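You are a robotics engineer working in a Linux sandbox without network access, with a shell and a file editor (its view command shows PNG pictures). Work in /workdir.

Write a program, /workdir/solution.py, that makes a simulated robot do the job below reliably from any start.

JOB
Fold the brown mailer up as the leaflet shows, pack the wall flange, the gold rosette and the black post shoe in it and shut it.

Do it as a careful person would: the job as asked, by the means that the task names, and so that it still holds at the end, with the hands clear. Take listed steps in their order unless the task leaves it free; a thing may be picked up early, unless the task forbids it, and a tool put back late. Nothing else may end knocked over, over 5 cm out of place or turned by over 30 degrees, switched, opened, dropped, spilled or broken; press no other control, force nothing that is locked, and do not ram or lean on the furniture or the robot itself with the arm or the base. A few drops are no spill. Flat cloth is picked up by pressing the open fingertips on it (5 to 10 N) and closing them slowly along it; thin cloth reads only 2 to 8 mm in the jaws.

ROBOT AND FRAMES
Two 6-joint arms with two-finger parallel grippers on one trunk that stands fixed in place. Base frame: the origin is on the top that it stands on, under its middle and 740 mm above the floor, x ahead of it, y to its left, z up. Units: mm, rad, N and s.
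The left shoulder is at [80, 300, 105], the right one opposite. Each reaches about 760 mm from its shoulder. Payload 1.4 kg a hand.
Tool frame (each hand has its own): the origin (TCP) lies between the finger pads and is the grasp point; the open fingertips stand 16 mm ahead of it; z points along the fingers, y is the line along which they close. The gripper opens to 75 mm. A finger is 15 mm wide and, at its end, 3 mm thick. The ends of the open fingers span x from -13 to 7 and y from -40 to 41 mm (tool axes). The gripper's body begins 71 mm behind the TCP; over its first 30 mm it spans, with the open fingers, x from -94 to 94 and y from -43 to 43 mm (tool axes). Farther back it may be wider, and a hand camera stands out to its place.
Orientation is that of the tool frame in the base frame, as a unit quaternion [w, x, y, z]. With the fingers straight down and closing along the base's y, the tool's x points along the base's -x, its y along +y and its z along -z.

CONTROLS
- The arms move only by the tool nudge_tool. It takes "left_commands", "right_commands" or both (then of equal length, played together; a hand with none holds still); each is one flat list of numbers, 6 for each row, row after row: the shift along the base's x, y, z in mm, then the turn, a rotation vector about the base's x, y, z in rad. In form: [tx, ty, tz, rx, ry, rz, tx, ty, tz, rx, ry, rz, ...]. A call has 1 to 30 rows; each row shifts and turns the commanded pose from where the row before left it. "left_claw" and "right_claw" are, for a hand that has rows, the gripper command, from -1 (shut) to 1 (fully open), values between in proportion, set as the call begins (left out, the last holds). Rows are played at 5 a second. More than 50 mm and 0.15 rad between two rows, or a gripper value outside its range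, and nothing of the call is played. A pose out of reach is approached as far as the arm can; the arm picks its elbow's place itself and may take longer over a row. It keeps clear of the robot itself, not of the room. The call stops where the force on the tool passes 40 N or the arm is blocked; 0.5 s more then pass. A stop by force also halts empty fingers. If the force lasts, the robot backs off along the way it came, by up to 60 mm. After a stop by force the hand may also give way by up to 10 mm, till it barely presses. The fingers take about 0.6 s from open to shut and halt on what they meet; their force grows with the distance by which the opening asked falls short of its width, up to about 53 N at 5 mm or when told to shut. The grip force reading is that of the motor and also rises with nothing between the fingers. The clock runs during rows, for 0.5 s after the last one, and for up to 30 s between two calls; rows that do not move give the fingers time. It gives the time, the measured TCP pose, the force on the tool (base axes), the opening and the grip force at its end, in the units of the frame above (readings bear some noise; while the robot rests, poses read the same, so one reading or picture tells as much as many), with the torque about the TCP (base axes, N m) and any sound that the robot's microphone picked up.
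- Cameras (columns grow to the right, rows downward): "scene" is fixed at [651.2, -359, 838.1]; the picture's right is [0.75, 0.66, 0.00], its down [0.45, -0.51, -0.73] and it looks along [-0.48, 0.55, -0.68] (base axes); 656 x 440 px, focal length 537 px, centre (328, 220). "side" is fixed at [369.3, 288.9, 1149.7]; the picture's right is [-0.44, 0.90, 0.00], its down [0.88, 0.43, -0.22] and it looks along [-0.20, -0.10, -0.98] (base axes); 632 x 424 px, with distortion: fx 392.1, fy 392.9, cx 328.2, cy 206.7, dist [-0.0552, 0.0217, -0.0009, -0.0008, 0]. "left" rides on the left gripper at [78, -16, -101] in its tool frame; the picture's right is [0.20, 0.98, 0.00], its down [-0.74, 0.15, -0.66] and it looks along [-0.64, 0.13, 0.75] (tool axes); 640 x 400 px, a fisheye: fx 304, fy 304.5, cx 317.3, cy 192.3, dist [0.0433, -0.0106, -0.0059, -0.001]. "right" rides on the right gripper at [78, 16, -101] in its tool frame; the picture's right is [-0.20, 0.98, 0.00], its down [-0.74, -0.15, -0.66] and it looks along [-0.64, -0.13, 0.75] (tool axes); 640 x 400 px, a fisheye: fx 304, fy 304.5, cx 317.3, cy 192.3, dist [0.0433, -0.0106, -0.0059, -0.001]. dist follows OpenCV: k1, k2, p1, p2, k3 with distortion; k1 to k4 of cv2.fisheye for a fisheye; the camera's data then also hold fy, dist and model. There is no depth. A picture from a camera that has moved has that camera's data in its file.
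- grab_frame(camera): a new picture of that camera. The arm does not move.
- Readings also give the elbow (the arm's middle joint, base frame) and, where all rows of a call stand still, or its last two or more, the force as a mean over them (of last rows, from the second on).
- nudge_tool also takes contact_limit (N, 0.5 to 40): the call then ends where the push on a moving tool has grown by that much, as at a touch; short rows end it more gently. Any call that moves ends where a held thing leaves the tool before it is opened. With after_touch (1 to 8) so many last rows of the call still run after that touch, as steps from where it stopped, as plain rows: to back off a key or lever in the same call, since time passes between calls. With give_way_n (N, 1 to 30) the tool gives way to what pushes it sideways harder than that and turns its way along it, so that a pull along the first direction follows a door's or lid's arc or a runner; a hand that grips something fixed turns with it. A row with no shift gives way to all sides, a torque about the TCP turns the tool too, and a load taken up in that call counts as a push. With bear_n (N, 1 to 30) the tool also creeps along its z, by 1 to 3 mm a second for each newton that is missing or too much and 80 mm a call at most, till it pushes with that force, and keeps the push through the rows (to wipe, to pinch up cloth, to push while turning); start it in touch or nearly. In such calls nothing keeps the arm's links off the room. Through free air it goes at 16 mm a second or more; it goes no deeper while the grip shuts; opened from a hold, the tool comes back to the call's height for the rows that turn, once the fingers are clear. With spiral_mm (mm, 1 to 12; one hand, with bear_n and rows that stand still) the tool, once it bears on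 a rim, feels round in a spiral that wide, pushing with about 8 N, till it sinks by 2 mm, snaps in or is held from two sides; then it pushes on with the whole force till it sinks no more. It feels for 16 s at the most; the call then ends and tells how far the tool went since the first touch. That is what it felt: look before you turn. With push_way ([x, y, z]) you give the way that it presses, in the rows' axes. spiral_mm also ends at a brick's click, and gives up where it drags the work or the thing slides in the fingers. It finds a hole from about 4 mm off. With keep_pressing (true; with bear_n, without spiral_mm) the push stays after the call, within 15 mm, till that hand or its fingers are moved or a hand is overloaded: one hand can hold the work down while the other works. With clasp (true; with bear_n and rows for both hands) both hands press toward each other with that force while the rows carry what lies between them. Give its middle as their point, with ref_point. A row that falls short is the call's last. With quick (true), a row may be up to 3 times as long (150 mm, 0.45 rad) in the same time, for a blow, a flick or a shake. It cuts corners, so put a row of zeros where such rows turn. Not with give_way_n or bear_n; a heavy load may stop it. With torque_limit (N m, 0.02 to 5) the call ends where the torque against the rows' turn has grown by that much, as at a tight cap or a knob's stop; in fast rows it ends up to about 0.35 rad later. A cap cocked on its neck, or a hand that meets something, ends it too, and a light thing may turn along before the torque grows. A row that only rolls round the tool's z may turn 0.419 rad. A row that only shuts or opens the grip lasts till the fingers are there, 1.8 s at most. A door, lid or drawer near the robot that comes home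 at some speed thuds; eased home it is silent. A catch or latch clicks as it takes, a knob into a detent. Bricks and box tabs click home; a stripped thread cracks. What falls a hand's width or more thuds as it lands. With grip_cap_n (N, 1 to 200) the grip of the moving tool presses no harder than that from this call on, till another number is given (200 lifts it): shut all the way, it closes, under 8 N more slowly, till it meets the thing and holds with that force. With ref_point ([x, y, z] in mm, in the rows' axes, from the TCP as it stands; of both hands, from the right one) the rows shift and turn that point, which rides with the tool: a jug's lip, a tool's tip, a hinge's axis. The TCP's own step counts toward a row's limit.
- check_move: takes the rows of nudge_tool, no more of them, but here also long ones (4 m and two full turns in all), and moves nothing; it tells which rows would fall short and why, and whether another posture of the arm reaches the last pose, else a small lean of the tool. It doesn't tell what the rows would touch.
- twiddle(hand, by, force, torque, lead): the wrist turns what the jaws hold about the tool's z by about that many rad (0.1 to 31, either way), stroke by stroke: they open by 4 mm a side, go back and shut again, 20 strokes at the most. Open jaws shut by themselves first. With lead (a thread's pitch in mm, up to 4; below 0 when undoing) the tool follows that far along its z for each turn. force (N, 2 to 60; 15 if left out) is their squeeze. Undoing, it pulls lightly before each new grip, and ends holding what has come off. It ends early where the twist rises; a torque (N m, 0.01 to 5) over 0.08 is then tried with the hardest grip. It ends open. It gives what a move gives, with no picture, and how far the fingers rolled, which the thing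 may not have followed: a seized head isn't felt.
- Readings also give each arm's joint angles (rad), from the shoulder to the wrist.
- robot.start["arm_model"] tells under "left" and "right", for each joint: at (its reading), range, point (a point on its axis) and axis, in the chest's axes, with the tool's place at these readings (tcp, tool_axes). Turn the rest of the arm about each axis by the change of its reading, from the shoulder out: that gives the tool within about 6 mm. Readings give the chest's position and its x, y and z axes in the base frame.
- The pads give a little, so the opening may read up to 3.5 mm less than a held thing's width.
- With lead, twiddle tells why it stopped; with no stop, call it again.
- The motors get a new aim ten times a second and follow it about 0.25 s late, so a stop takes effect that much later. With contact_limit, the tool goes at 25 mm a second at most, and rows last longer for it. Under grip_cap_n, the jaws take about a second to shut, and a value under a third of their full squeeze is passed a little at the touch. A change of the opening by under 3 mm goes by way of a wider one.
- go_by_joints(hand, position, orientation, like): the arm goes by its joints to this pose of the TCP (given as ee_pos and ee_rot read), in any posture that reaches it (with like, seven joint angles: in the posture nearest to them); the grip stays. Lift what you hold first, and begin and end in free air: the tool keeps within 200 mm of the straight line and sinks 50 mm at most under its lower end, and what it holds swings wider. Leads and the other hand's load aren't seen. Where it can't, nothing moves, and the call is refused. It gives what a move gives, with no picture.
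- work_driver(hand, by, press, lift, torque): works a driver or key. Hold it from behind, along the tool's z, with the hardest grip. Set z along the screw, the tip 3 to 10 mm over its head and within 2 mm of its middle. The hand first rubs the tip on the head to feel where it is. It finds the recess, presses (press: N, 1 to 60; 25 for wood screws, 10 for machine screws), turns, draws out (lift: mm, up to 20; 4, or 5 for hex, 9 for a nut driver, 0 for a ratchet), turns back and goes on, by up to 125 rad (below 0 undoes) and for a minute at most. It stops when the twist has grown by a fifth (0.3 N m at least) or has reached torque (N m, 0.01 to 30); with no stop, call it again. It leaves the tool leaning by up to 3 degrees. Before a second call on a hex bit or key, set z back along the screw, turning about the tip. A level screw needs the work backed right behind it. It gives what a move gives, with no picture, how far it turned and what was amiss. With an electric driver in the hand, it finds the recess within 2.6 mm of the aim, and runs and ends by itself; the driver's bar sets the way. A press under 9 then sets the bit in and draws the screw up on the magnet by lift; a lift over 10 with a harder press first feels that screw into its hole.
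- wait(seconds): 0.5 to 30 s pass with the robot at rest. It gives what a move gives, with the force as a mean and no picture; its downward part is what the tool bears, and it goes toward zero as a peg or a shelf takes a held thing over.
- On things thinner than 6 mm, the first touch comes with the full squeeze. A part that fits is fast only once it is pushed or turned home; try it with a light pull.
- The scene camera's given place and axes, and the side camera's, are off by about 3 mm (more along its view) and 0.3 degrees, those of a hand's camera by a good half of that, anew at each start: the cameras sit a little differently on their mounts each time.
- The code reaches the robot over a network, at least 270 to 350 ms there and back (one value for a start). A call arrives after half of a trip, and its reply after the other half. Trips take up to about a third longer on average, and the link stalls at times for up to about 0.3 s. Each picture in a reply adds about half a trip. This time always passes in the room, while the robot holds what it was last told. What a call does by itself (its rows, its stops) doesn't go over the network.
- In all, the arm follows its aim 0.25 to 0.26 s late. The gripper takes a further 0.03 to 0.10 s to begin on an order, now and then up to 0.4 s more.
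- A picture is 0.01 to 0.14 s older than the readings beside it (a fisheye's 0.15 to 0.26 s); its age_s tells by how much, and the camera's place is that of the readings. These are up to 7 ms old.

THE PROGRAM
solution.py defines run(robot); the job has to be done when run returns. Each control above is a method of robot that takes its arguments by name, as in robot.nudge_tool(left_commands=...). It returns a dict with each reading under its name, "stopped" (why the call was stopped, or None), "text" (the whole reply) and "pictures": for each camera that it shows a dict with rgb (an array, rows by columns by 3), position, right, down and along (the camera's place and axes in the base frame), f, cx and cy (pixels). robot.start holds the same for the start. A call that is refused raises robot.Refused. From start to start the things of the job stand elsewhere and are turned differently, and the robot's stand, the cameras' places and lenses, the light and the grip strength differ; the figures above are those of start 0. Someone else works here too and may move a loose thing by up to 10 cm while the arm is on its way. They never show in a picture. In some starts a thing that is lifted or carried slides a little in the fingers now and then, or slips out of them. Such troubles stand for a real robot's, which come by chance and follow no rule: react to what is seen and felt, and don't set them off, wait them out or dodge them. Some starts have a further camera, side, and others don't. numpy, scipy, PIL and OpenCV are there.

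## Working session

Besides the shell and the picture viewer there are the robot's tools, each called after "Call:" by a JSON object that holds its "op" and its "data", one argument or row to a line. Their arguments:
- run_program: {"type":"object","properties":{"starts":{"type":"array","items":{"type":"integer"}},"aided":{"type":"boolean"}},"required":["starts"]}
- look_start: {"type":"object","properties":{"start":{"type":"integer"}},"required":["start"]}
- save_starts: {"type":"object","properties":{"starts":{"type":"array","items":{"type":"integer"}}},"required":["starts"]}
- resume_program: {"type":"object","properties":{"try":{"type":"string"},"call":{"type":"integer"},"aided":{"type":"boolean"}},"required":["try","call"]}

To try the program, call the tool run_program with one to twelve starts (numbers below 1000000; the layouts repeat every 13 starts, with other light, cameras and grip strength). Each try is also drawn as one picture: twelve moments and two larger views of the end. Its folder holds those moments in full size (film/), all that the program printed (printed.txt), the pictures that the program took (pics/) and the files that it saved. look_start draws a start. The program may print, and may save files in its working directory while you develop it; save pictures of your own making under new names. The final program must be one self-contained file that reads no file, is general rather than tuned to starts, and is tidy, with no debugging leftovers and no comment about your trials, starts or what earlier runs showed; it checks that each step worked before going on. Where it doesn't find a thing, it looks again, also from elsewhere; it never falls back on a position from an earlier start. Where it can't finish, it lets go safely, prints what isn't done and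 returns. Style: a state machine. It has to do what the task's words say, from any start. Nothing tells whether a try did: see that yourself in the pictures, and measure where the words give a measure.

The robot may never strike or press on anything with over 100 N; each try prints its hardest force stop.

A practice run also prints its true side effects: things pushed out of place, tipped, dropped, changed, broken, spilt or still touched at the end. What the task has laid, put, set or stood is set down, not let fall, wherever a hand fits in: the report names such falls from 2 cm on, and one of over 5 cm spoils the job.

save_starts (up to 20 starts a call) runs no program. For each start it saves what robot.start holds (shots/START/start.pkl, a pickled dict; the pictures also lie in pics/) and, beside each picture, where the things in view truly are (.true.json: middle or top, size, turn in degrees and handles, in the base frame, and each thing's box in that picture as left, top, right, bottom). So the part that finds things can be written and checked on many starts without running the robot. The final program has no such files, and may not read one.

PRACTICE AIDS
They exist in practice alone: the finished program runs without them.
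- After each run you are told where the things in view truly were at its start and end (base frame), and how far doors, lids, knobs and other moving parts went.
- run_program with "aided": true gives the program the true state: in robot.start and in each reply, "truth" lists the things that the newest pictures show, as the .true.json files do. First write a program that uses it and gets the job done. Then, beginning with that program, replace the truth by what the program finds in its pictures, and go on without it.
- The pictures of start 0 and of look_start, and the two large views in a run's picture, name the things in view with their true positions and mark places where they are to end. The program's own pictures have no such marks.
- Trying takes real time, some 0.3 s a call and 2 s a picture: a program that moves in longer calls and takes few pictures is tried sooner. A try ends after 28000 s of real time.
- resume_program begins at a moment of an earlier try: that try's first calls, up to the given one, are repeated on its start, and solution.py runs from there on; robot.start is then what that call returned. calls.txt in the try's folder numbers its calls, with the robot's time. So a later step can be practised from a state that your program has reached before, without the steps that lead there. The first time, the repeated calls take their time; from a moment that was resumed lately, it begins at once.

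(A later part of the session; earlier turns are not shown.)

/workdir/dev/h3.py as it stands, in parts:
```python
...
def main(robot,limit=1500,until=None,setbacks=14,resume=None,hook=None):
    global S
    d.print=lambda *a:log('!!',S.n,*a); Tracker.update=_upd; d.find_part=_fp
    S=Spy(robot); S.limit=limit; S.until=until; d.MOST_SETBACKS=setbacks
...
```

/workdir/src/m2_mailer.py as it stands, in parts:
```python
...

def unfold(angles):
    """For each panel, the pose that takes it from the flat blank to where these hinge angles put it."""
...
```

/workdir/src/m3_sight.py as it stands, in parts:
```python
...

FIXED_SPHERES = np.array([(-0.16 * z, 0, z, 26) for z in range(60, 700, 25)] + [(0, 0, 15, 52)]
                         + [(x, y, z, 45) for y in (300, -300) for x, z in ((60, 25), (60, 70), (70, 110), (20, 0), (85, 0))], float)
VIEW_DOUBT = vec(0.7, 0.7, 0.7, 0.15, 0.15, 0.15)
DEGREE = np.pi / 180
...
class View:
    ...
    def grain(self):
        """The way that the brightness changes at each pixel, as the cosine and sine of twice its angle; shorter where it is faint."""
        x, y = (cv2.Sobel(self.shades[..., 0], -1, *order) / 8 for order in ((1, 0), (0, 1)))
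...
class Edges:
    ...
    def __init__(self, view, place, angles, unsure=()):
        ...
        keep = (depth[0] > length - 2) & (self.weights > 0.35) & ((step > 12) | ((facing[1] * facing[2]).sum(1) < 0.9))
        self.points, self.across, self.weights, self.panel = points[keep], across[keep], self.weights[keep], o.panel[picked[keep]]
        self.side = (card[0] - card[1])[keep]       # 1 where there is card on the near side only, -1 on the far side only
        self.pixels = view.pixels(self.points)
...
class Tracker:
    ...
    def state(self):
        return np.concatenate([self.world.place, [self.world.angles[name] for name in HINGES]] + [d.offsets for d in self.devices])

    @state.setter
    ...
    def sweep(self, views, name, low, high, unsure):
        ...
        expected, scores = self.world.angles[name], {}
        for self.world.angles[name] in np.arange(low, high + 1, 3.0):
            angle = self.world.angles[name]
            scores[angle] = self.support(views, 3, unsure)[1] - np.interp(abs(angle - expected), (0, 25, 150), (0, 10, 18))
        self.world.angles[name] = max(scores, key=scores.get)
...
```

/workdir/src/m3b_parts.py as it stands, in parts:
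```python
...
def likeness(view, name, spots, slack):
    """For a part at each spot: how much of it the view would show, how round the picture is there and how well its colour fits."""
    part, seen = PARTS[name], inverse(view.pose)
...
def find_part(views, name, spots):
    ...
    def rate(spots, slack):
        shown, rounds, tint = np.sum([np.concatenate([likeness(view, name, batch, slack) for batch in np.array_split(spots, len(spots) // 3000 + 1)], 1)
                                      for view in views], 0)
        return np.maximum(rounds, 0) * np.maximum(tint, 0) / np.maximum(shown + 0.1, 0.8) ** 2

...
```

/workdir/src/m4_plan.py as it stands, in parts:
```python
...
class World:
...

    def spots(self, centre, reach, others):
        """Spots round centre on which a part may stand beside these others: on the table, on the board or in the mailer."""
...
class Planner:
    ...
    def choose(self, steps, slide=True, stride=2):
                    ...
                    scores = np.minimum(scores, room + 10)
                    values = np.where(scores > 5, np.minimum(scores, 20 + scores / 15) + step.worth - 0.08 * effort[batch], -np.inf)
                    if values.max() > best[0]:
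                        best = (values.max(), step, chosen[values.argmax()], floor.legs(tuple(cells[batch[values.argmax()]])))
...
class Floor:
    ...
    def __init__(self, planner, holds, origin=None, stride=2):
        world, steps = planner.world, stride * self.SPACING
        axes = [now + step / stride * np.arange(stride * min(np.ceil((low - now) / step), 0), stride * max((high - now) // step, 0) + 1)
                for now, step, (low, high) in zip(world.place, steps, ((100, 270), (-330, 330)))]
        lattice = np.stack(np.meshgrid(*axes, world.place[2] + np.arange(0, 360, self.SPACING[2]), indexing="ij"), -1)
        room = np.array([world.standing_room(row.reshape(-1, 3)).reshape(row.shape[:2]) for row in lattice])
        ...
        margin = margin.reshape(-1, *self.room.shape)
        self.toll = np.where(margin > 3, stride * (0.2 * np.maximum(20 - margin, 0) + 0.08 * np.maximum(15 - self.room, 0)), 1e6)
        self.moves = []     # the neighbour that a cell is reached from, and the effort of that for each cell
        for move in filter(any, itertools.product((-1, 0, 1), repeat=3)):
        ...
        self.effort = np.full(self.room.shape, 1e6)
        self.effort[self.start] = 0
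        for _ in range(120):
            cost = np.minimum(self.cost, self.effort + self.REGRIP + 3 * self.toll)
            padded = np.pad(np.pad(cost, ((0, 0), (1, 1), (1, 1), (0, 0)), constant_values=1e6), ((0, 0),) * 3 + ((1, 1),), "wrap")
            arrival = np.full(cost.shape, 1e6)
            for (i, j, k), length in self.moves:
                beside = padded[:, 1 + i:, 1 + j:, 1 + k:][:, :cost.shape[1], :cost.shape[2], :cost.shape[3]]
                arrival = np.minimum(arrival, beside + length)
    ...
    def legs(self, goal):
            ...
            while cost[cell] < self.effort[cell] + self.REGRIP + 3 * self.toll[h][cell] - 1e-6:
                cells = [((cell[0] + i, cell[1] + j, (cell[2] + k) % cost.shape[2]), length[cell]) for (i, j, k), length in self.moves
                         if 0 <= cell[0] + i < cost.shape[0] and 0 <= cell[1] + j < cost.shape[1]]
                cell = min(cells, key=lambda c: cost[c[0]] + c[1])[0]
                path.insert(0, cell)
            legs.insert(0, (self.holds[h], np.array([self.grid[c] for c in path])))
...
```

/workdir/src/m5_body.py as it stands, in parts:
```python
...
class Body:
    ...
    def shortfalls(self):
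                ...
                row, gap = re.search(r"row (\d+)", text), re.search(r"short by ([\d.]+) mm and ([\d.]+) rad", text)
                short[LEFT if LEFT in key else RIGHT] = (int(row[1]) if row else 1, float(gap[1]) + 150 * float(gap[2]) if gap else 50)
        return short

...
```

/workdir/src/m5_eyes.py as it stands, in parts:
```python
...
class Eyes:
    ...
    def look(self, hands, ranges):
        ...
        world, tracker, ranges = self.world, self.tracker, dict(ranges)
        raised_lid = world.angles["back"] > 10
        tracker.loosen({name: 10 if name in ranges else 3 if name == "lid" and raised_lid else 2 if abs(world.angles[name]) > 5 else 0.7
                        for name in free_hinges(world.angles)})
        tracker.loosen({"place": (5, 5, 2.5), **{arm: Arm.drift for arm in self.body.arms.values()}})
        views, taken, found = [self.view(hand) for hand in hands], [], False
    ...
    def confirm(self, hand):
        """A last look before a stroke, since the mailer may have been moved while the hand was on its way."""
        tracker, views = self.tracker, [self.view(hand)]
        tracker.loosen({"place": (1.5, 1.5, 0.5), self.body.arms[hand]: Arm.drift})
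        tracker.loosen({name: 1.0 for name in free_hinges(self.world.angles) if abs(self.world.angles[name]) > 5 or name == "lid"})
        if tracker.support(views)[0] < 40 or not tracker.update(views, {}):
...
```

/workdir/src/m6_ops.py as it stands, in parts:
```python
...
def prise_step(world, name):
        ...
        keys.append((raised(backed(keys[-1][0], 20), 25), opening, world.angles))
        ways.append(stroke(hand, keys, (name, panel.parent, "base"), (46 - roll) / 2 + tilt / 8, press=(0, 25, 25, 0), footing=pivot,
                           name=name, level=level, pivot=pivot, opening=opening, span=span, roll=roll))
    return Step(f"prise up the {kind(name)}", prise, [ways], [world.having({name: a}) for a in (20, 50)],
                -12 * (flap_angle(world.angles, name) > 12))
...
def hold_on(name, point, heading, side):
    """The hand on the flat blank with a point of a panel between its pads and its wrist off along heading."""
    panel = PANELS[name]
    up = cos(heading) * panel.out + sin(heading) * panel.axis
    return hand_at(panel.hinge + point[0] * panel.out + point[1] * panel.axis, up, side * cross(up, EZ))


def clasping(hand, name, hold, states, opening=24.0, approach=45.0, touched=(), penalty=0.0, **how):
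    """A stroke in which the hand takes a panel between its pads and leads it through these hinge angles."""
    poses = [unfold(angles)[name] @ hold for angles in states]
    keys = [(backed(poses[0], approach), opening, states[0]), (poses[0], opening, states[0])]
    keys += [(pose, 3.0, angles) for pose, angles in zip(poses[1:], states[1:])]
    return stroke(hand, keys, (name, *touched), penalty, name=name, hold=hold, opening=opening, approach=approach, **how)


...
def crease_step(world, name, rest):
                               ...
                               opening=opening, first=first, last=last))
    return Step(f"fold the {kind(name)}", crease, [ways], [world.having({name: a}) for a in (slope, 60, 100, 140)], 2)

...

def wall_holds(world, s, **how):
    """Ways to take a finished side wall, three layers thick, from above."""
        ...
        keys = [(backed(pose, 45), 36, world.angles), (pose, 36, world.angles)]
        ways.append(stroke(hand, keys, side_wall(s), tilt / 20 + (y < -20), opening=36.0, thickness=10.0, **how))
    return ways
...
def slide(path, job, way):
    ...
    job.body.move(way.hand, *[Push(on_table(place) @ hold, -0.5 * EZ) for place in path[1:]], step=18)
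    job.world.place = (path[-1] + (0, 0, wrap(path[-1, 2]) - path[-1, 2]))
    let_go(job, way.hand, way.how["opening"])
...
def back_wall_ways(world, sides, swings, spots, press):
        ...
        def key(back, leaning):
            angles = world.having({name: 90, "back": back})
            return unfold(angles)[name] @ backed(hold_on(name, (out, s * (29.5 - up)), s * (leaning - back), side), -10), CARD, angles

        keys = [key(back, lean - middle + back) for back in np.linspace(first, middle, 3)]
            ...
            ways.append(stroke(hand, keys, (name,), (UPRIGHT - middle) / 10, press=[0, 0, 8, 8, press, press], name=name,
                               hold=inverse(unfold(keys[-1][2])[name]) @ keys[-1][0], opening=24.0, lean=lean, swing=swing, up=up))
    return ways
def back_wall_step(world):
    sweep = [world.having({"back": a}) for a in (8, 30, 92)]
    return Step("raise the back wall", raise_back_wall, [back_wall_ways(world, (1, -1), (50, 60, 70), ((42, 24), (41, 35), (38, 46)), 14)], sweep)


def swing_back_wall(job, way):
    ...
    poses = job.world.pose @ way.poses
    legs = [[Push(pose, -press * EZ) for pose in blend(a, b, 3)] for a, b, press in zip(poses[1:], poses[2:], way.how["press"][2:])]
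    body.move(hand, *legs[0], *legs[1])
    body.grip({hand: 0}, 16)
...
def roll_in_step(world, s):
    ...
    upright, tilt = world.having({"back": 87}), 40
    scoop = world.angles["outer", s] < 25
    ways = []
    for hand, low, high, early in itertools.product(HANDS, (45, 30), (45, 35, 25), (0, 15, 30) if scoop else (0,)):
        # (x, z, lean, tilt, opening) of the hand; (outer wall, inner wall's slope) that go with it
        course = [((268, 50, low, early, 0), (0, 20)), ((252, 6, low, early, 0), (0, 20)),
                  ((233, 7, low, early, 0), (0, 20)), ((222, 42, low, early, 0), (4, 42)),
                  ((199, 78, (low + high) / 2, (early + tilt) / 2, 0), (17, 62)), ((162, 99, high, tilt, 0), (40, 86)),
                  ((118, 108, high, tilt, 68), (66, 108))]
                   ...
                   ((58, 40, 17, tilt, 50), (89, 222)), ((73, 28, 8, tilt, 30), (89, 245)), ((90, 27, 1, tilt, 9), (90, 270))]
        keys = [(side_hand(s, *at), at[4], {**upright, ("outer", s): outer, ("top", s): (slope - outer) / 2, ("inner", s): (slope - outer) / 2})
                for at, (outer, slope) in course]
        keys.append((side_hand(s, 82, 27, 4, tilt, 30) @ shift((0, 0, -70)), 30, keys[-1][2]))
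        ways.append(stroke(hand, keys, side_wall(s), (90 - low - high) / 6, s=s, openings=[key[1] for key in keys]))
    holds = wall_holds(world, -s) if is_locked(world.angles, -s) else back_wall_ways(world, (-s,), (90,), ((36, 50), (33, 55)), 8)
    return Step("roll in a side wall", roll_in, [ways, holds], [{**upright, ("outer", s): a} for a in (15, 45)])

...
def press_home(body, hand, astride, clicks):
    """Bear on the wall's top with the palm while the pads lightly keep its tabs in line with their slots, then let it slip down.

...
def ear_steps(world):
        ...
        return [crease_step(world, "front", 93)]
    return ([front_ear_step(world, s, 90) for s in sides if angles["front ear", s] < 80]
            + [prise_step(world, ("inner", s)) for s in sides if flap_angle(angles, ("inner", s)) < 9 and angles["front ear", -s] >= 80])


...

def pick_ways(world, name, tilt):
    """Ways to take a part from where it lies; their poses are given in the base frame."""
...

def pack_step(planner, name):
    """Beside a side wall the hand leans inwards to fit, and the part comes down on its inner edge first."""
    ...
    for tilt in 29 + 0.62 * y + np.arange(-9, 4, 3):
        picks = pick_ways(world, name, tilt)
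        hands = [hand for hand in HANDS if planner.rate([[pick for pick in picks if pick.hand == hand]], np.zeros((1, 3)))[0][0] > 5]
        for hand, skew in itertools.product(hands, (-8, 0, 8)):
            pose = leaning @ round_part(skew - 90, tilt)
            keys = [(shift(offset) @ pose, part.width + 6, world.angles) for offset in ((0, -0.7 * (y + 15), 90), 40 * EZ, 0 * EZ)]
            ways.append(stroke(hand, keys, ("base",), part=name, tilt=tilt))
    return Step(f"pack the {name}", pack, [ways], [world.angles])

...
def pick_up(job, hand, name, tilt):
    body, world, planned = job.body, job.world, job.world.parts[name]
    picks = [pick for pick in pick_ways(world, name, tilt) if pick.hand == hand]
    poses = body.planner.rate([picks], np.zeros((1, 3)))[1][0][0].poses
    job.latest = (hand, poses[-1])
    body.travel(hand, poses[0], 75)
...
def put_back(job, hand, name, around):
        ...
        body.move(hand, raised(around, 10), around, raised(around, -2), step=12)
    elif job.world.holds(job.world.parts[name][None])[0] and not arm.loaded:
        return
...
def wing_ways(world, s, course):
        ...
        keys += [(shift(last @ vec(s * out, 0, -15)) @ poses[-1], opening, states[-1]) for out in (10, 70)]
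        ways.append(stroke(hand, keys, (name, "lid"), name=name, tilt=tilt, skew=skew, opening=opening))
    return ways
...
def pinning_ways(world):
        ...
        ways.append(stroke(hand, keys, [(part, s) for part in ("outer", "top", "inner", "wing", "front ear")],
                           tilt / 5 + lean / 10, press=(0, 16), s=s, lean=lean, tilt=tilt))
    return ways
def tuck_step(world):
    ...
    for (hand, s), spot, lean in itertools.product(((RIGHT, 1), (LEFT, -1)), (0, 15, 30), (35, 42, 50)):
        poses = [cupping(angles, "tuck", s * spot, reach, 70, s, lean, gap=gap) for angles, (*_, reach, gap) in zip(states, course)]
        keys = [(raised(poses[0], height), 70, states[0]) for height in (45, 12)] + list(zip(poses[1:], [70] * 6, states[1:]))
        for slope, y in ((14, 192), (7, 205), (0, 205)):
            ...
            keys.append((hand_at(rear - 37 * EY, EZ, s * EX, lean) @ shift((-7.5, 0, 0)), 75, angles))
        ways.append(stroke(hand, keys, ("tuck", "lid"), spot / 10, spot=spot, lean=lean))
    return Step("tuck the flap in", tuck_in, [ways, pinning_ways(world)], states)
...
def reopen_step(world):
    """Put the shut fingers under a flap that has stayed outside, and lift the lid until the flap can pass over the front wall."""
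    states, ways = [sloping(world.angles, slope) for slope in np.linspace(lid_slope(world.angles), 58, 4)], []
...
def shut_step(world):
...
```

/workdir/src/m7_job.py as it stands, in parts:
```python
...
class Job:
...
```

```bash
cd /workdir; cat > dev/e1.py <<'E'
from ed import *
sub(M3,'''                         + [(x, y, z, 45) for y in (300, -300) for x, z in ((60, 25), (60, 70), (70, 110), (20, 0), (85, 0))], float)''',
'''                         + [(x, y, z, 45) for y in (300, -300)
                            for x, z in ((60, 25), (60, 70), (70, 110), (20, 0), (85, 0))], float)''')
sub(M3,'FIXED_SPHERES = ','# Spheres (x, y, z, radius) that fill the robot\'s pole and the feet of its arms.\nFIXED_SPHERES = ')
sub(M3,'''"""The way that the brightness changes at each pixel, as the cosine and sine of twice its angle; shorter where it is faint."""''',
'''"""The way that the brightness changes at each pixel, as cosine and sine of twice its angle; shorter where faint."""''')
sub(M3,'''        self.points, self.across, self.weights, self.panel = points[keep], across[keep], self.weights[keep], o.panel[picked[keep]]
''','''        self.points, self.across, self.weights = points[keep], across[keep], self.weights[keep]
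        self.panel = o.panel[picked[keep]]
''')
sub(M3,'''            panel = PANELS[name]
            slopes[name] = [OUTLINE.hangs[self.panel, i] * self.turning(pose[:3, :3] @ panel.axis, carry(pose, panel.hinge[None]))]
        slopes[view] = slopes[camera] = [-self.shifting(axis) for axis in np.eye(3)] + [-self.turning(axis, 0) for axis in np.eye(3)]
''','''            axis, hinge = pose[:3, :3] @ PANELS[name].axis, carry(pose, PANELS[name].hinge[None])
            slopes[name] = [OUTLINE.hangs[self.panel, i] * self.turning(axis, hinge)]
        slopes[view] = slopes[camera] = ([-self.shifting(axis) for axis in np.eye(3)]
                                         + [-self.turning(axis, 0) for axis in np.eye(3)])
''')
sub(M3,'''        return np.concatenate([self.world.place, [self.world.angles[name] for name in HINGES]] + [d.offsets for d in self.devices])
''','''        angles = [self.world.angles[name] for name in HINGES]
        return np.concatenate([self.world.place, angles] + [device.offsets for device in self.devices])
''')
sub(M3,'''        for self.world.angles[name] in np.arange(low, high + 1, 3.0):
            angle = self.world.angles[name]
''','''        for angle in np.arange(low, high + 1, 3.0):
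            self.world.angles[name] = angle
''')
sub(P,'\n\nRING = ','\n\n# --------------------------------------------------------------------------- finding the parts\n\nRING = ')
sub(P,'''"""For a part at each spot: how much of it the view would show, how round the picture is there and how well its colour fits."""''',
'''"""For a part at each spot: how much of it the view would show, and how well shape and colour fit there."""''')
sub(P,'''        shown, rounds, tint = np.sum([np.concatenate([likeness(view, name, batch, slack) for batch in np.array_split(spots, len(spots) // 3000 + 1)], 1)
                                      for view in views], 0)
''','''        batches = np.array_split(spots, len(spots) // 3000 + 1)
        shown, rounds, tint = sum(np.concatenate([likeness(view, name, batch, slack) for batch in batches], 1) for view in views)
''')
sub(P,'''sum(np.concatenate([likeness(view, name, batch, slack) for batch in batches], 1) for view in views)''','''sum(np.hstack([likeness(view, name, batch, slack) for batch in batches]) for view in views)''')
sub(M4,'''                    values = np.where(scores > 5, np.minimum(scores, 20 + scores / 15) + step.worth - 0.08 * effort[batch], -np.inf)
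''','''                    values = np.minimum(scores, 20 + scores / 15) + step.worth - 0.08 * effort[batch]
                    values[scores <= 5] = -np.inf
''')
sub(M4,'''        world, steps = planner.world, stride * self.SPACING
        axes = [now + step / stride * np.arange(stride * min(np.ceil((low - now) / step), 0), stride * max((high - now) // step, 0) + 1)
                for now, step, (low, high) in zip(world.place, steps, ((100, 270), (-330, 330)))]
''','''        world, axes = planner.world, []
        for now, step, (low, high) in zip(world.place, stride * self.SPACING, ((100, 270), (-330, 330))):
            first, last = min(np.ceil((low - now) / step), 0), max((high - now) // step, 0)
            axes.append(now + step / stride * np.arange(stride * first, stride * last + 1))
''')
sub(M4,'''        self.toll = np.where(margin > 3, stride * (0.2 * np.maximum(20 - margin, 0) + 0.08 * np.maximum(15 - self.room, 0)), 1e6)
''','''        tightness = 0.2 * np.maximum(20 - margin, 0) + 0.08 * np.maximum(15 - self.room, 0)
        self.toll = np.where(margin > 3, stride * tightness, 1e6)
''')
sub(M4,'''        self.effort[self.start] = 0
        for _ in range(120):
''','''        self.effort[self.start] = 0
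        self.spread()

    def spread(self):
        """Carry the least effort on from cell to cell, for each hold, till nothing changes."""
        for _ in range(120):
''')
sub(M4,'''            padded = np.pad(np.pad(cost, ((0, 0), (1, 1), (1, 1), (0, 0)), constant_values=1e6), ((0, 0),) * 3 + ((1, 1),), "wrap")
''','''            padded = np.pad(cost, ((0, 0), (1, 1), (1, 1), (0, 0)), constant_values=1e6)
            padded = np.pad(padded, ((0, 0), (0, 0), (0, 0), (1, 1)), "wrap")
''')
sub(M4,'''                cells = [((cell[0] + i, cell[1] + j, (cell[2] + k) % cost.shape[2]), length[cell]) for (i, j, k), length in self.moves
                         if 0 <= cell[0] + i < cost.shape[0] and 0 <= cell[1] + j < cost.shape[1]]
''','''                cells = [((cell[0] + i, cell[1] + j, (cell[2] + k) % cost.shape[2]), length[cell])
                         for (i, j, k), length in self.moves
                         if 0 <= cell[0] + i < cost.shape[0] and 0 <= cell[1] + j < cost.shape[1]]
''')
sub(M5,'''                short[LEFT if LEFT in key else RIGHT] = (int(row[1]) if row else 1, float(gap[1]) + 150 * float(gap[2]) if gap else 50)
''','''                hand = LEFT if LEFT in key else RIGHT
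                short[hand] = (int(row[1]) if row else 1, float(gap[1]) + 150 * float(gap[2]) if gap else 50)
''')
sub(EY,'''        raised_lid = world.angles["back"] > 10
        tracker.loosen({name: 10 if name in ranges else 3 if name == "lid" and raised_lid else 2 if abs(world.angles[name]) > 5 else 0.7
                        for name in free_hinges(world.angles)})
''','''
        def doubt(name):
            if name in ranges:
                return 10
            if name == "lid" and world.angles["back"] > 10:
                return 3
            return 2 if abs(world.angles[name]) > 5 else 0.7

        tracker.loosen({name: doubt(name) for name in free_hinges(world.angles)})
''')
sub(EY,'''        tracker, views = self.tracker, [self.view(hand)]
''','''        tracker, angles, views = self.tracker, self.world.angles, [self.view(hand)]
''')
sub(EY,'''free_hinges(self.world.angles) if abs(self.world.angles[name]) > 5 or name == "lid"})''','''free_hinges(angles) if abs(angles[name]) > 5 or name == "lid"})''')
sub(M6,'''(46 - roll) / 2 + tilt / 8, press=(0, 25, 25, 0), footing=pivot,
                           name=name,''','''(46 - roll) / 2 + tilt / 8, press=(0, 25, 25, 0),
                           footing=pivot, name=name,''')
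sub(M6,'''            return unfold(angles)[name] @ backed(hold_on(name, (out, s * (29.5 - up)), s * (leaning - back), side), -10), CARD, angles
''','''            hold = backed(hold_on(name, (out, s * (29.5 - up)), s * (leaning - back), side), -10)
            return unfold(angles)[name] @ hold, CARD, angles
''')
sub(M6,', opening=24.0, lean=lean, swing=swing, up=up))',', opening=24.0))')
sub(M6,'''    return Step("raise the back wall", raise_back_wall, [back_wall_ways(world, (1, -1), (50, 60, 70), ((42, 24), (41, 35), (38, 46)), 14)], sweep)
''','''    ways = back_wall_ways(world, (1, -1), (50, 60, 70), ((42, 24), (41, 35), (38, 46)), 14)
    return Step("raise the back wall", raise_back_wall, [ways], sweep)
''')
sub(M6,'''for pose in blend(a, b, 3)] for a, b, press in''','''for pose in blend(a, b, 3)]
            for a, b, press in''')
sub(M6,'''        keys = [(side_hand(s, *at), at[4], {**upright, ("outer", s): outer, ("top", s): (slope - outer) / 2, ("inner", s): (slope - outer) / 2})
                for at, (outer, slope) in course]
''','''        keys = [(side_hand(s, *at), at[4], rolled(*angles)) for at, angles in course]
''')
sub(M6,'''    scoop = world.angles["outer", s] < 25
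    ways = []
''','''    scoop = world.angles["outer", s] < 25

    def rolled(outer, slope):
        return {**upright, ("outer", s): outer, ("top", s): (slope - outer) / 2, ("inner", s): (slope - outer) / 2}

    ways = []
''')
sub(M6,'''    holds = wall_holds(world, -s) if is_locked(world.angles, -s) else back_wall_ways(world, (-s,), (90,), ((36, 50), (33, 55)), 8)
''','''    if is_locked(world.angles, -s):
        holds = wall_holds(world, -s)
    else:
        holds = back_wall_ways(world, (-s,), (90,), ((36, 50), (33, 55)), 8)
''')
sub(M6,'''"""Bear on the wall's top with the palm while the pads lightly keep its tabs in line with their slots, then let it slip down.''','''"""Bear on the wall's top with the palm while the pads lightly keep its tabs over their slots, then let it slip down.''')
sub(M6,'''    return ([front_ear_step(world, s, 90) for s in sides if angles["front ear", s] < 80]
            + [prise_step(world, ("inner", s)) for s in sides if flap_angle(angles, ("inner", s)) < 9 and angles["front ear", -s] >= 80])
''','''    flat = [s for s in sides if flap_angle(angles, ("inner", s)) < 9]
    return ([front_ear_step(world, s, 90) for s in sides if angles["front ear", s] < 80]
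            + [prise_step(world, ("inner", s)) for s in flat if angles["front ear", -s] >= 80])
''')
sub(M6,'''        hands = [hand for hand in HANDS if planner.rate([[pick for pick in picks if pick.hand == hand]], np.zeros((1, 3)))[0][0] > 5]
''','''        hands = [hand for hand in HANDS if best_pick(planner, name, hand, tilt)[0] > 5]
''')
sub(M6,'''        picks = pick_ways(world, name, tilt)
''','')
cut(M6,'def pick_ways','def pack_step','''def best_pick(planner, name, hand, tilt):
    """The score and the poses, in the base frame, of the best way for this hand to take a part from where it lies."""
    world, ways = planner.world, []
    for heading in range(0, 360, 15):
        pose = shift(world.parts[name]) @ round_part(heading, tilt)
        centres, radii = hand_spheres(hand, 75)
        centres = carry(pose, centres)
        gaps = [cylinder_gap(centres, at, PARTS[other].width / 2, at[2] + PARTS[other].height) - radii
                for other, at in world.parts.items() if other != name]
        gap = min(np.min(gaps, initial=AMPLE), card_gap(world.angles, carry(inverse(world.pose), centres), radii))
        ways.append(Stroke(hand, np.array([raised(pose, 55), pose]), min(AMPLE, 8 + gap), dict(part=name)))
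    scores, chosen = planner.rate([ways], np.zeros((1, 3)))
    return scores[0], chosen[0] and chosen[0][0].poses


''')
sub(M6,'''    picks = [pick for pick in pick_ways(world, name, tilt) if pick.hand == hand]
    poses = body.planner.rate([picks], np.zeros((1, 3)))[1][0][0].poses
''','''    poses = best_pick(body.planner, name, hand, tilt)[1]
    if poses is None:
        raise Lost(name)
''')
sub(M6,'''            keys = [(shift(offset) @ pose, part.width + 6, world.angles) for offset in ((0, -0.7 * (y + 15), 90), 40 * EZ, 0 * EZ)]
''','''            keys = [(shift(offset) @ pose, part.width + 6, world.angles)
                    for offset in ((0, -0.7 * (y + 15), 90), (0, 0, 40), (0, 0, 0))]
''')
sub(M6,'''reach, 70, s, lean, gap=gap) for angles, (*_, reach, gap) in zip(states, course)]''','''reach, 70, s, lean, gap=gap)
                 for angles, (*_, reach, gap) in zip(states, course)]''')
sub(M6,'''"""Put the shut fingers under a flap that has stayed outside, and lift the lid until the flap can pass over the front wall."""''','''"""Put the shut fingers under a flap that has stayed outside, and lift the lid till the flap clears the front wall."""''')
sub(M6,'name=name, tilt=tilt, skew=skew, opening=opening))','name=name, opening=opening))')
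sub(M6,'press=(0, 16), s=s, lean=lean, tilt=tilt))','press=(0, 16), s=s))')
sub(M6,'spot / 10, spot=spot, lean=lean))','spot / 10))')
sub(M6,'(55 - lean) / 4, lean=lean, tilt=tilt, out=out))','(55 - lean) / 4))')
sub(M6,'press=(0, 5, 12), heading=heading, tilt=tilt))','press=(0, 5, 12)))')
sub(M6,'for (hand, s), heading, tilt in itertools.product(((RIGHT, 1), (LEFT, -1)), range(0, 360, 45), (0, 15, 30)):','for hand, heading, tilt in itertools.product((RIGHT, LEFT), range(0, 360, 45), (0, 15, 30)):')
sub(M6,'def clasping(hand, name, hold, states, opening=24.0, approach=45.0, touched=(), penalty=0.0, **how):','def clasping(hand, name, hold, states, penalty=0.0, **how):')
sub(M6,'''    poses = [unfold(angles)[name] @ hold for angles in states]
    keys = [(backed(poses[0], approach), opening, states[0]), (poses[0], opening, states[0])]
    keys += [(pose, 3.0, angles) for pose, angles in zip(poses[1:], states[1:])]
    return stroke(hand, keys, (name, *touched), penalty, name=name, hold=hold, opening=opening, approach=approach, **how)
''','''    poses, opening = [unfold(angles)[name] @ hold for angles in states], 24.0
    keys = [(backed(poses[0], 45), opening, states[0]), (poses[0], opening, states[0])]
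    keys += [(pose, CARD, angles) for pose, angles in zip(poses[1:], states[1:])]
    return stroke(hand, keys, (name,), penalty, name=name, hold=hold, opening=opening, **how)
''')
sub(M6,'def wall_holds(world, s, **how):','def wall_holds(world, s):')
sub(M6,'thickness=10.0, **how))','thickness=10.0))')
sub(M6,'''    job.world.place = (path[-1] + (0, 0, wrap(path[-1, 2]) - path[-1, 2]))''','''    job.world.place = vec(*path[-1, :2], wrap(path[-1, 2]))''')
sub(M6,'f"prise up the {kind(name)}"','f"prise up the {label(name)}"')
sub(M6,'f"fold the {kind(name)}"','f"fold the {label(name)}"',2)
sub(M2,'''def unfold(angles):''','''def label(name):
    return {"front": "front wall", "inner": "side flap", "tuck": "tuck flap"}.get(kind(name), kind(name))


def unfold(angles):''')
sub(M7,'''"""Each state has a method of its name. That does one step, if what was last seen calls for one, and returns the next state."""''','''"""Each state has a method of its name, which does one step if what was last seen calls for it, and returns the next."""''')
sub(M7,'''        return self.work_on([roll_in_step(self.world, s) for s in (1, -1) if not is_locked(self.world.angles, s)], State.STATION)
''','''        sides = [s for s in (1, -1) if not is_locked(self.world.angles, s)]
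        return self.work_on([roll_in_step(self.world, s) for s in sides], State.STATION)
''')
sub(M7,'''        elif not self.world.holds(self.world.parts[name][None])[0]:
            self.work_on([pack_step(self.body.planner, name)])
            if name in self.unsure or not self.world.holds(self.world.parts[name][None])[0] or self.eyes.sees_packed(self.latest[0], name):
                return State.PACK
            self.unsure.add(name)
''','''        elif not self.world.has_inside(name):
            self.work_on([pack_step(self.body.planner, name)])
            if name not in self.unsure and self.world.has_inside(name) and not self.eyes.sees_packed(self.latest[0], name):
                self.unsure.add(name)
''')
sub(M6,'job.world.holds(job.world.parts[name][None])[0]','job.world.has_inside(name)')
sub(M4,'''    def spots(self, centre''','''    def has_inside(self, name):
        return self.holds(self.parts[name][None])[0]

    def spots(self, centre''')
sub(M7,'''        due = [(name, last) for name, last in (("tuck", 98), (("wing", 1), 95), (("wing", -1), 95)) if self.world.angles[name] < 33]
        if due:
            return self.work_on(lid_flap_steps(self.world, *due[0]))
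''','''        for name, last in (("tuck", 98), (("wing", 1), 95), (("wing", -1), 95)):
            if self.world.angles[name] < 33:
                return self.work_on(lid_flap_steps(self.world, name, last))
''')
sub(M7,'''        ranges = {name: (span[0] - (6 if abs(span[0]) < 6 else 12), span[-1] + 20) for name, span in spans.items() if np.ptp(span) > 6}
''','''        ranges = {name: (span[0] - (6 if abs(span[0]) < 6 else 12), span[-1] + 20)
                  for name, span in spans.items() if np.ptp(span) > 6}
''')
sub(M7,'''            self.slides = 0
            self.attempt(step.run''','''            self.slides = 0
            self.report(step.name)
            self.attempt(step.run''')
sub(M7,'''            self.attempt(partial(slide, path), [way])''','''            self.report("slide the mailer")
            self.attempt(partial(slide, path), [way])''')
sub(M7,'''        print(f"Setback in {self.state.value}: {setback}.")''','''        self.report(f"setback in {self.state.value}: {setback}")''')
sub(M7,'''    def unwind(self):''','''    def report(self, text):
        print(f"{self.body.reply['time_s']:5.0f} s  {text}")

    def unwind(self):''')
E
python3 dev/e1.py; awk 'length>128{print FILENAME":"FNR":"$0}' src/*.py; python3 /tmp/un.py; grep -n "clasping(" src/*.py; grep -n "pick_ways\|'approach'" dev/fake.py dev/d.py
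sed -i "s/    d.print=lambda \*a:log('!!',S.n,\*a);/    d.print=lambda *a:(None if ' s  ' in a[0] and 'setback' not in a[0] else log('!!',S.n,*a));/" dev/h3.py
cat > B <<'E'
#!/bin/sh
cd /workdir; python3 -c "
import sys; sys.path.insert(0,'dev'); import load; open('solution.py','w').write(load.source())"; python3 -c "
import ast; ast.parse(open('/workdir/solution.py').read())"; wc /workdir/solution.py
E
chmod +x B; cat dev/fake.py | head -50
```

```text
['__post_init__', 'lid_flaps', 'inspect', 'side_walls', 'back_wall']
['penalty']
src/m6_ops.py:134:def clasping(hand, name, hold, states, penalty=0.0, **how):
src/m6_ops.py:251:            ways += [clasping(hand, name, hold, [world.having({name: angles[name] + 4})], penalty=tilt / 8, thickness=CARD)
src/m6_ops.py:321:            ways.append(clasping(hand, name, hold, states, penalty=5 * part + 2 * (last < 90), last=last, thickness=CARD))
src/m6_ops.py:649:        ways.append(clasping(hand, name, hold_on(name, spot, heading, side), course, penalty=-lid / 2,
"""offline run of the state machine on a perfect kinematic robot"""
from d import *
import d
START=pickle.load(open('/workdir/shots/0/start.pkl','rb'))
class Robot:
    class Refused(Exception): pass
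    def __init__(s):
        s.start=START; s.T={}; s.w={h:75. for h in HANDS}; s.n=0; s.t=0
        for h in HANDS:
            w,x,y,z=START[h+'_ee_rot']; s.T[h]=frame(Rotation.from_quat([x,y,z,w]).as_matrix(),START[h+'_ee_pos'])
    def reply(s):
        r=dict(stopped=None,text='',heard='click click')
        for h in HANDS:
            x,y,z,w=Rotation.from_matrix(s.T[h][:3,:3]).as_quat(); r.update({h+'_ee_rot':[w,x,y,z],h+'_ee_pos':s.T[h][:3,3].copy(),h+'_gripper_width':s.w[h],h+'_ft_force':[0,0,0],h+'_grip_force':50,h+'_joint angles':np.insert(backward(h,s.T[h]@TCP_TO_TIPS)[0],2,0)})
        return r
    def wait(s,seconds): s.n+=1; s.t+=seconds+.4; return s.reply()
    def check_move(s,**k): s.n+=1; s.t+=.4; return s.reply()
    def nudge_tool(s,**k):
        s.n+=1; f=sys._getframe(); L={}
        while f: L.setdefault(f.f_code.co_name,f.f_locals); f=f.f_back
        for h in HANDS:
            if h+'_commands' in k:
                R=np.reshape(k[h+'_commands'],(-1,6)); assert len(R)<=30 and norm(R[:,:3]).max()<50 and norm(R[:,3:]).max()<.15
                for r in R: s.T[h]=frame(Rotation.from_rotvec(r[3:]).as_matrix()@s.T[h][:3,:3],s.T[h][:3,3]+r[:3])
            if h+'_claw' in k:
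                s.w[h]=(k[h+'_claw']+1)*37.5
                if s.w[h]<1: s.w[h]=L['prise']['span'] if 'prise' in L else L['pinch']['thickness']-.7 if 'pinch' in L else PARTS[L['pick_up']['name']].width-1 if 'pick_up' in L else 9 if 'roll_in' in L else 2.3
        s.t+=.9+.2*len(R); return s.reply()
class FakeEyes(Eyes):
    def view(s,name): s.body.robot.t+=.6; v=View.__new__(View); v.camera=s.cameras[name]; v.q=v.camera.arm and v.camera.arm.q; return v
    def survey(s,with_hands):
        s.tracker=Tracker(s.world,list(s.cameras.values())); s.world.place=TRUE.place+DP
        for h in HANDS: s.body.park(h)
    def look(s,hands,ranges):
        if not s.view_of(hands[0],s.mailer_points()): print('[no vantage]',end='')
    def confirm(s,h): pass
    def confirm_part(s,h,n): pass
    def find_parts(s,names): s.world.parts.update({n:TRUE.parts[n] for n in names})
    def sees_packed(s,h,n): return True
d.Eyes=FakeEyes; d.MOST_SETBACKS=0
def _rt(s,hand,goal,old=Planner.route):
    r=old(s,hand,goal); q=[s.arms[hand].q]+r; m=s.free_margin(hand,np.vstack([q[0]]+[along(a,b,np.arange(1,31)/30) for a,b in zip(q,q[1:])]))
    if m.min()<min(0,m[0]-4,m[-1]-4): print('[ROUTE',hand[0],f'{m[0]:.0f} {m.min():.0f} {m[-1]:.0f}]',end=' ')
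    return r
Planner.route=_rt
class J(Job):
    def advance(s):
        old=s.state; super().advance()
        if s.state!=old: print('|',end=' '); pickle.dump((s.world,s.state,s.packed),open(f'/tmp/fk_{s.lay}_{s.state.name}.pkl','wb'))
    def attempt(s,run,ways,sweep=()):
```

```bash
cd /workdir; (./R dev/fake.py 8 > /tmp/f8.txt 2>&1 &  ./R dev/fake.py 11 > /tmp/f11.txt 2>&1; wait); cut -c1-2500 /tmp/f8.txt | grep -v '^ *[0-9]* s  ' | tail -5; echo; tail -c 1200 /tmp/f8.txt; echo; tail -c 600 /tmp/f11.txt
```

```text
    ~~~~~~~~~~~^^^^^^^^^^^
  File "/workdir/src/m7_job.py", line 230, in report
    print(f"{self.body.reply['time_s']:5.0f} s  {text}")
             ~~~~~~~~~~~~~~~^^^^^^^^^^
KeyError: 'time_s'

8 [ 136.  109. -100.] | | Traceback (most recent call last):
  File "/workdir/dev/fake.py", line 69, in <module>
    for a in sys.argv[1:]: go(int(a))
                           ~~^^^^^^^^
  File "/workdir/dev/fake.py", line 66, in go
    else: j.run()
          ~~~~~^^
  File "/workdir/src/m7_job.py", line 45, in run
    self.advance()
    ~~~~~~~~~~~~^^
  File "/workdir/dev/fake.py", line 48, in advance
    old=s.state; super().advance()
                 ~~~~~~~~~~~~~~~^^
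  File "/workdir/src/m7_job.py", line 58, in advance
    self.state = getattr(self, self.state.name.lower())()
                 ~~~~~~~~~~~~~~~~~~~~~~~~~~~~~~~~~~~~~~^^
  File "/workdir/src/m7_job.py", line 78, in flaps
    return self.work_on(flap_steps(self.world), State.BACK_WALL)
           ~~~~~~~~~~~~^^^^^^^^^^^^^^^^^^^^^^^^^^^^^^^^^^^^^^^^^
  File "/workdir/src/m7_job.py", line 172, in work_on
    self.report(step.name)
    ~~~~~~~~~~~^^^^^^^^^^^
  File "/workdir/src/m7_job.py", line 230, in report
    print(f"{self.body.reply['time_s']:5.0f} s  {text}")
             ~~~~~~~~~~~~~~~^^^^^^^^^^
KeyError: 'time_s'

b.py", line 58, in advance
    self.state = getattr(self, self.state.name.lower())()
                 ~~~~~~~~~~~~~~~~~~~~~~~~~~~~~~~~~~~~~~^^
  File "/workdir/src/m7_job.py", line 78, in flaps
    return self.work_on(flap_steps(self.world), State.BACK_WALL)
           ~~~~~~~~~~~~^^^^^^^^^^^^^^^^^^^^^^^^^^^^^^^^^^^^^^^^^
  File "/workdir/src/m7_job.py", line 172, in work_on
    self.report(step.name)
    ~~~~~~~~~~~^^^^^^^^^^^
  File "/workdir/src/m7_job.py", line 230, in report
    print(f"{self.body.reply['time_s']:5.0f} s  {text}")
             ~~~~~~~~~~~~~~~^^^^^^^^^^
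KeyError: 'time_s'
```

```bash
cd /workdir; sed -i "s/r=dict(stopped=None,text=''/r=dict(time_s=s.t,stopped=None,text=''/; s/^d.Eyes=FakeEyes;/Job.report=lambda s,t:print(t) if 'setback' in t else 0\nd.Eyes=FakeEyes;/" dev/fake.py; (./R dev/fake.py 8 > /tmp/f8.txt 2>&1 &  ./R dev/fake.py 11 > /tmp/f11.txt 2>&1; wait); tail -c 1800 /tmp/f8.txt; echo; tail -c 1500 /tmp/f11.txt
```

```text
8 [ 136.  109. -100.] | | priseLBe:l21 creaseLBe:l17 l>(154,307,-172) prisefront:l27 l>(154,274,176) r>(190,142,140) creasefront:l19 l>(154,142,68) r>(172,109,-28) creasefront:l21 priseRBe:l18 l>(190,43,32) creaseRBe:l20 l>(118,76,-88) creaseLBe:r11 | l>(190,208,-40) raise_RBe:l13 | l>(172,142,-40) | r>(199,142,-100) front_RFe:rl22 front_RFe:rl12 priseLi:l16 l>(181,76,-124) front_LFe:lr21 front_LFe:lr13 l>(217,241,-88) priseRi:l19 | l>(145,-6,-100) roll_i:lr9 l>(235,290,-88) roll_i:rl9 | l>(217,59,-88) | pack:r19 pack:r20 pack:l19 | lid_fltuck:rl22 lid_flRw:rl10 l>(163,-39,-100) lid_flLw:lr9 overbeRw:rl10 overbeLw:lr10 | bring_Rw:rl10 | tuck_i:rl15 | | The mailer is folded, packed and shut.
   calls 626 sim 1456s cpu 241s

11 [140.  79. -74.] | | priseRBe:l27 creaseRBe:r15 r>(158,145,-38) prisefront:l27 r>(158,112,-38) creasefront:r15 r>(176,-20,58) creasefront:l20 creaseRBe:r18 l>(248,145,94) priseLBe:l27 creaseLBe:r15 l>(194,112,154) creaseLBe:l19 | l>(176,211,-158) raise_LBe:l11 | l>(194,46,-110) | l>(194,46,-122) front_LFe:lr22 front_LFe:lr13 l>(194,13,-110) front_RFe:rl21 front_RFe:rl12 priseLi:l19 l>(194,178,-74) priseRi:l20 | l>(212,112,-74) roll_i:rl6 l>(212,-20,-98) roll_i:lr15 | | pack:r17 pack:r20 pack:r19 | lid_fltuck:lr19 l>(230,46,-86) lid_flRw:rl10 l>(212,-20,-86) lid_flLw:lr10 overbeLw:lr10 overbeRw:rl10 | bring_Rw:rl18 | tuck_i:rl25 | | The mailer is folded, packed and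 shut.
   calls 610 sim 1369s cpu 226s
```

```bash
cd /workdir; ./B; mkdir -p bak/087; cp src/*.py solution.py bak/087/
```

```text
  2690  16741 133784 /workdir/solution.py
```

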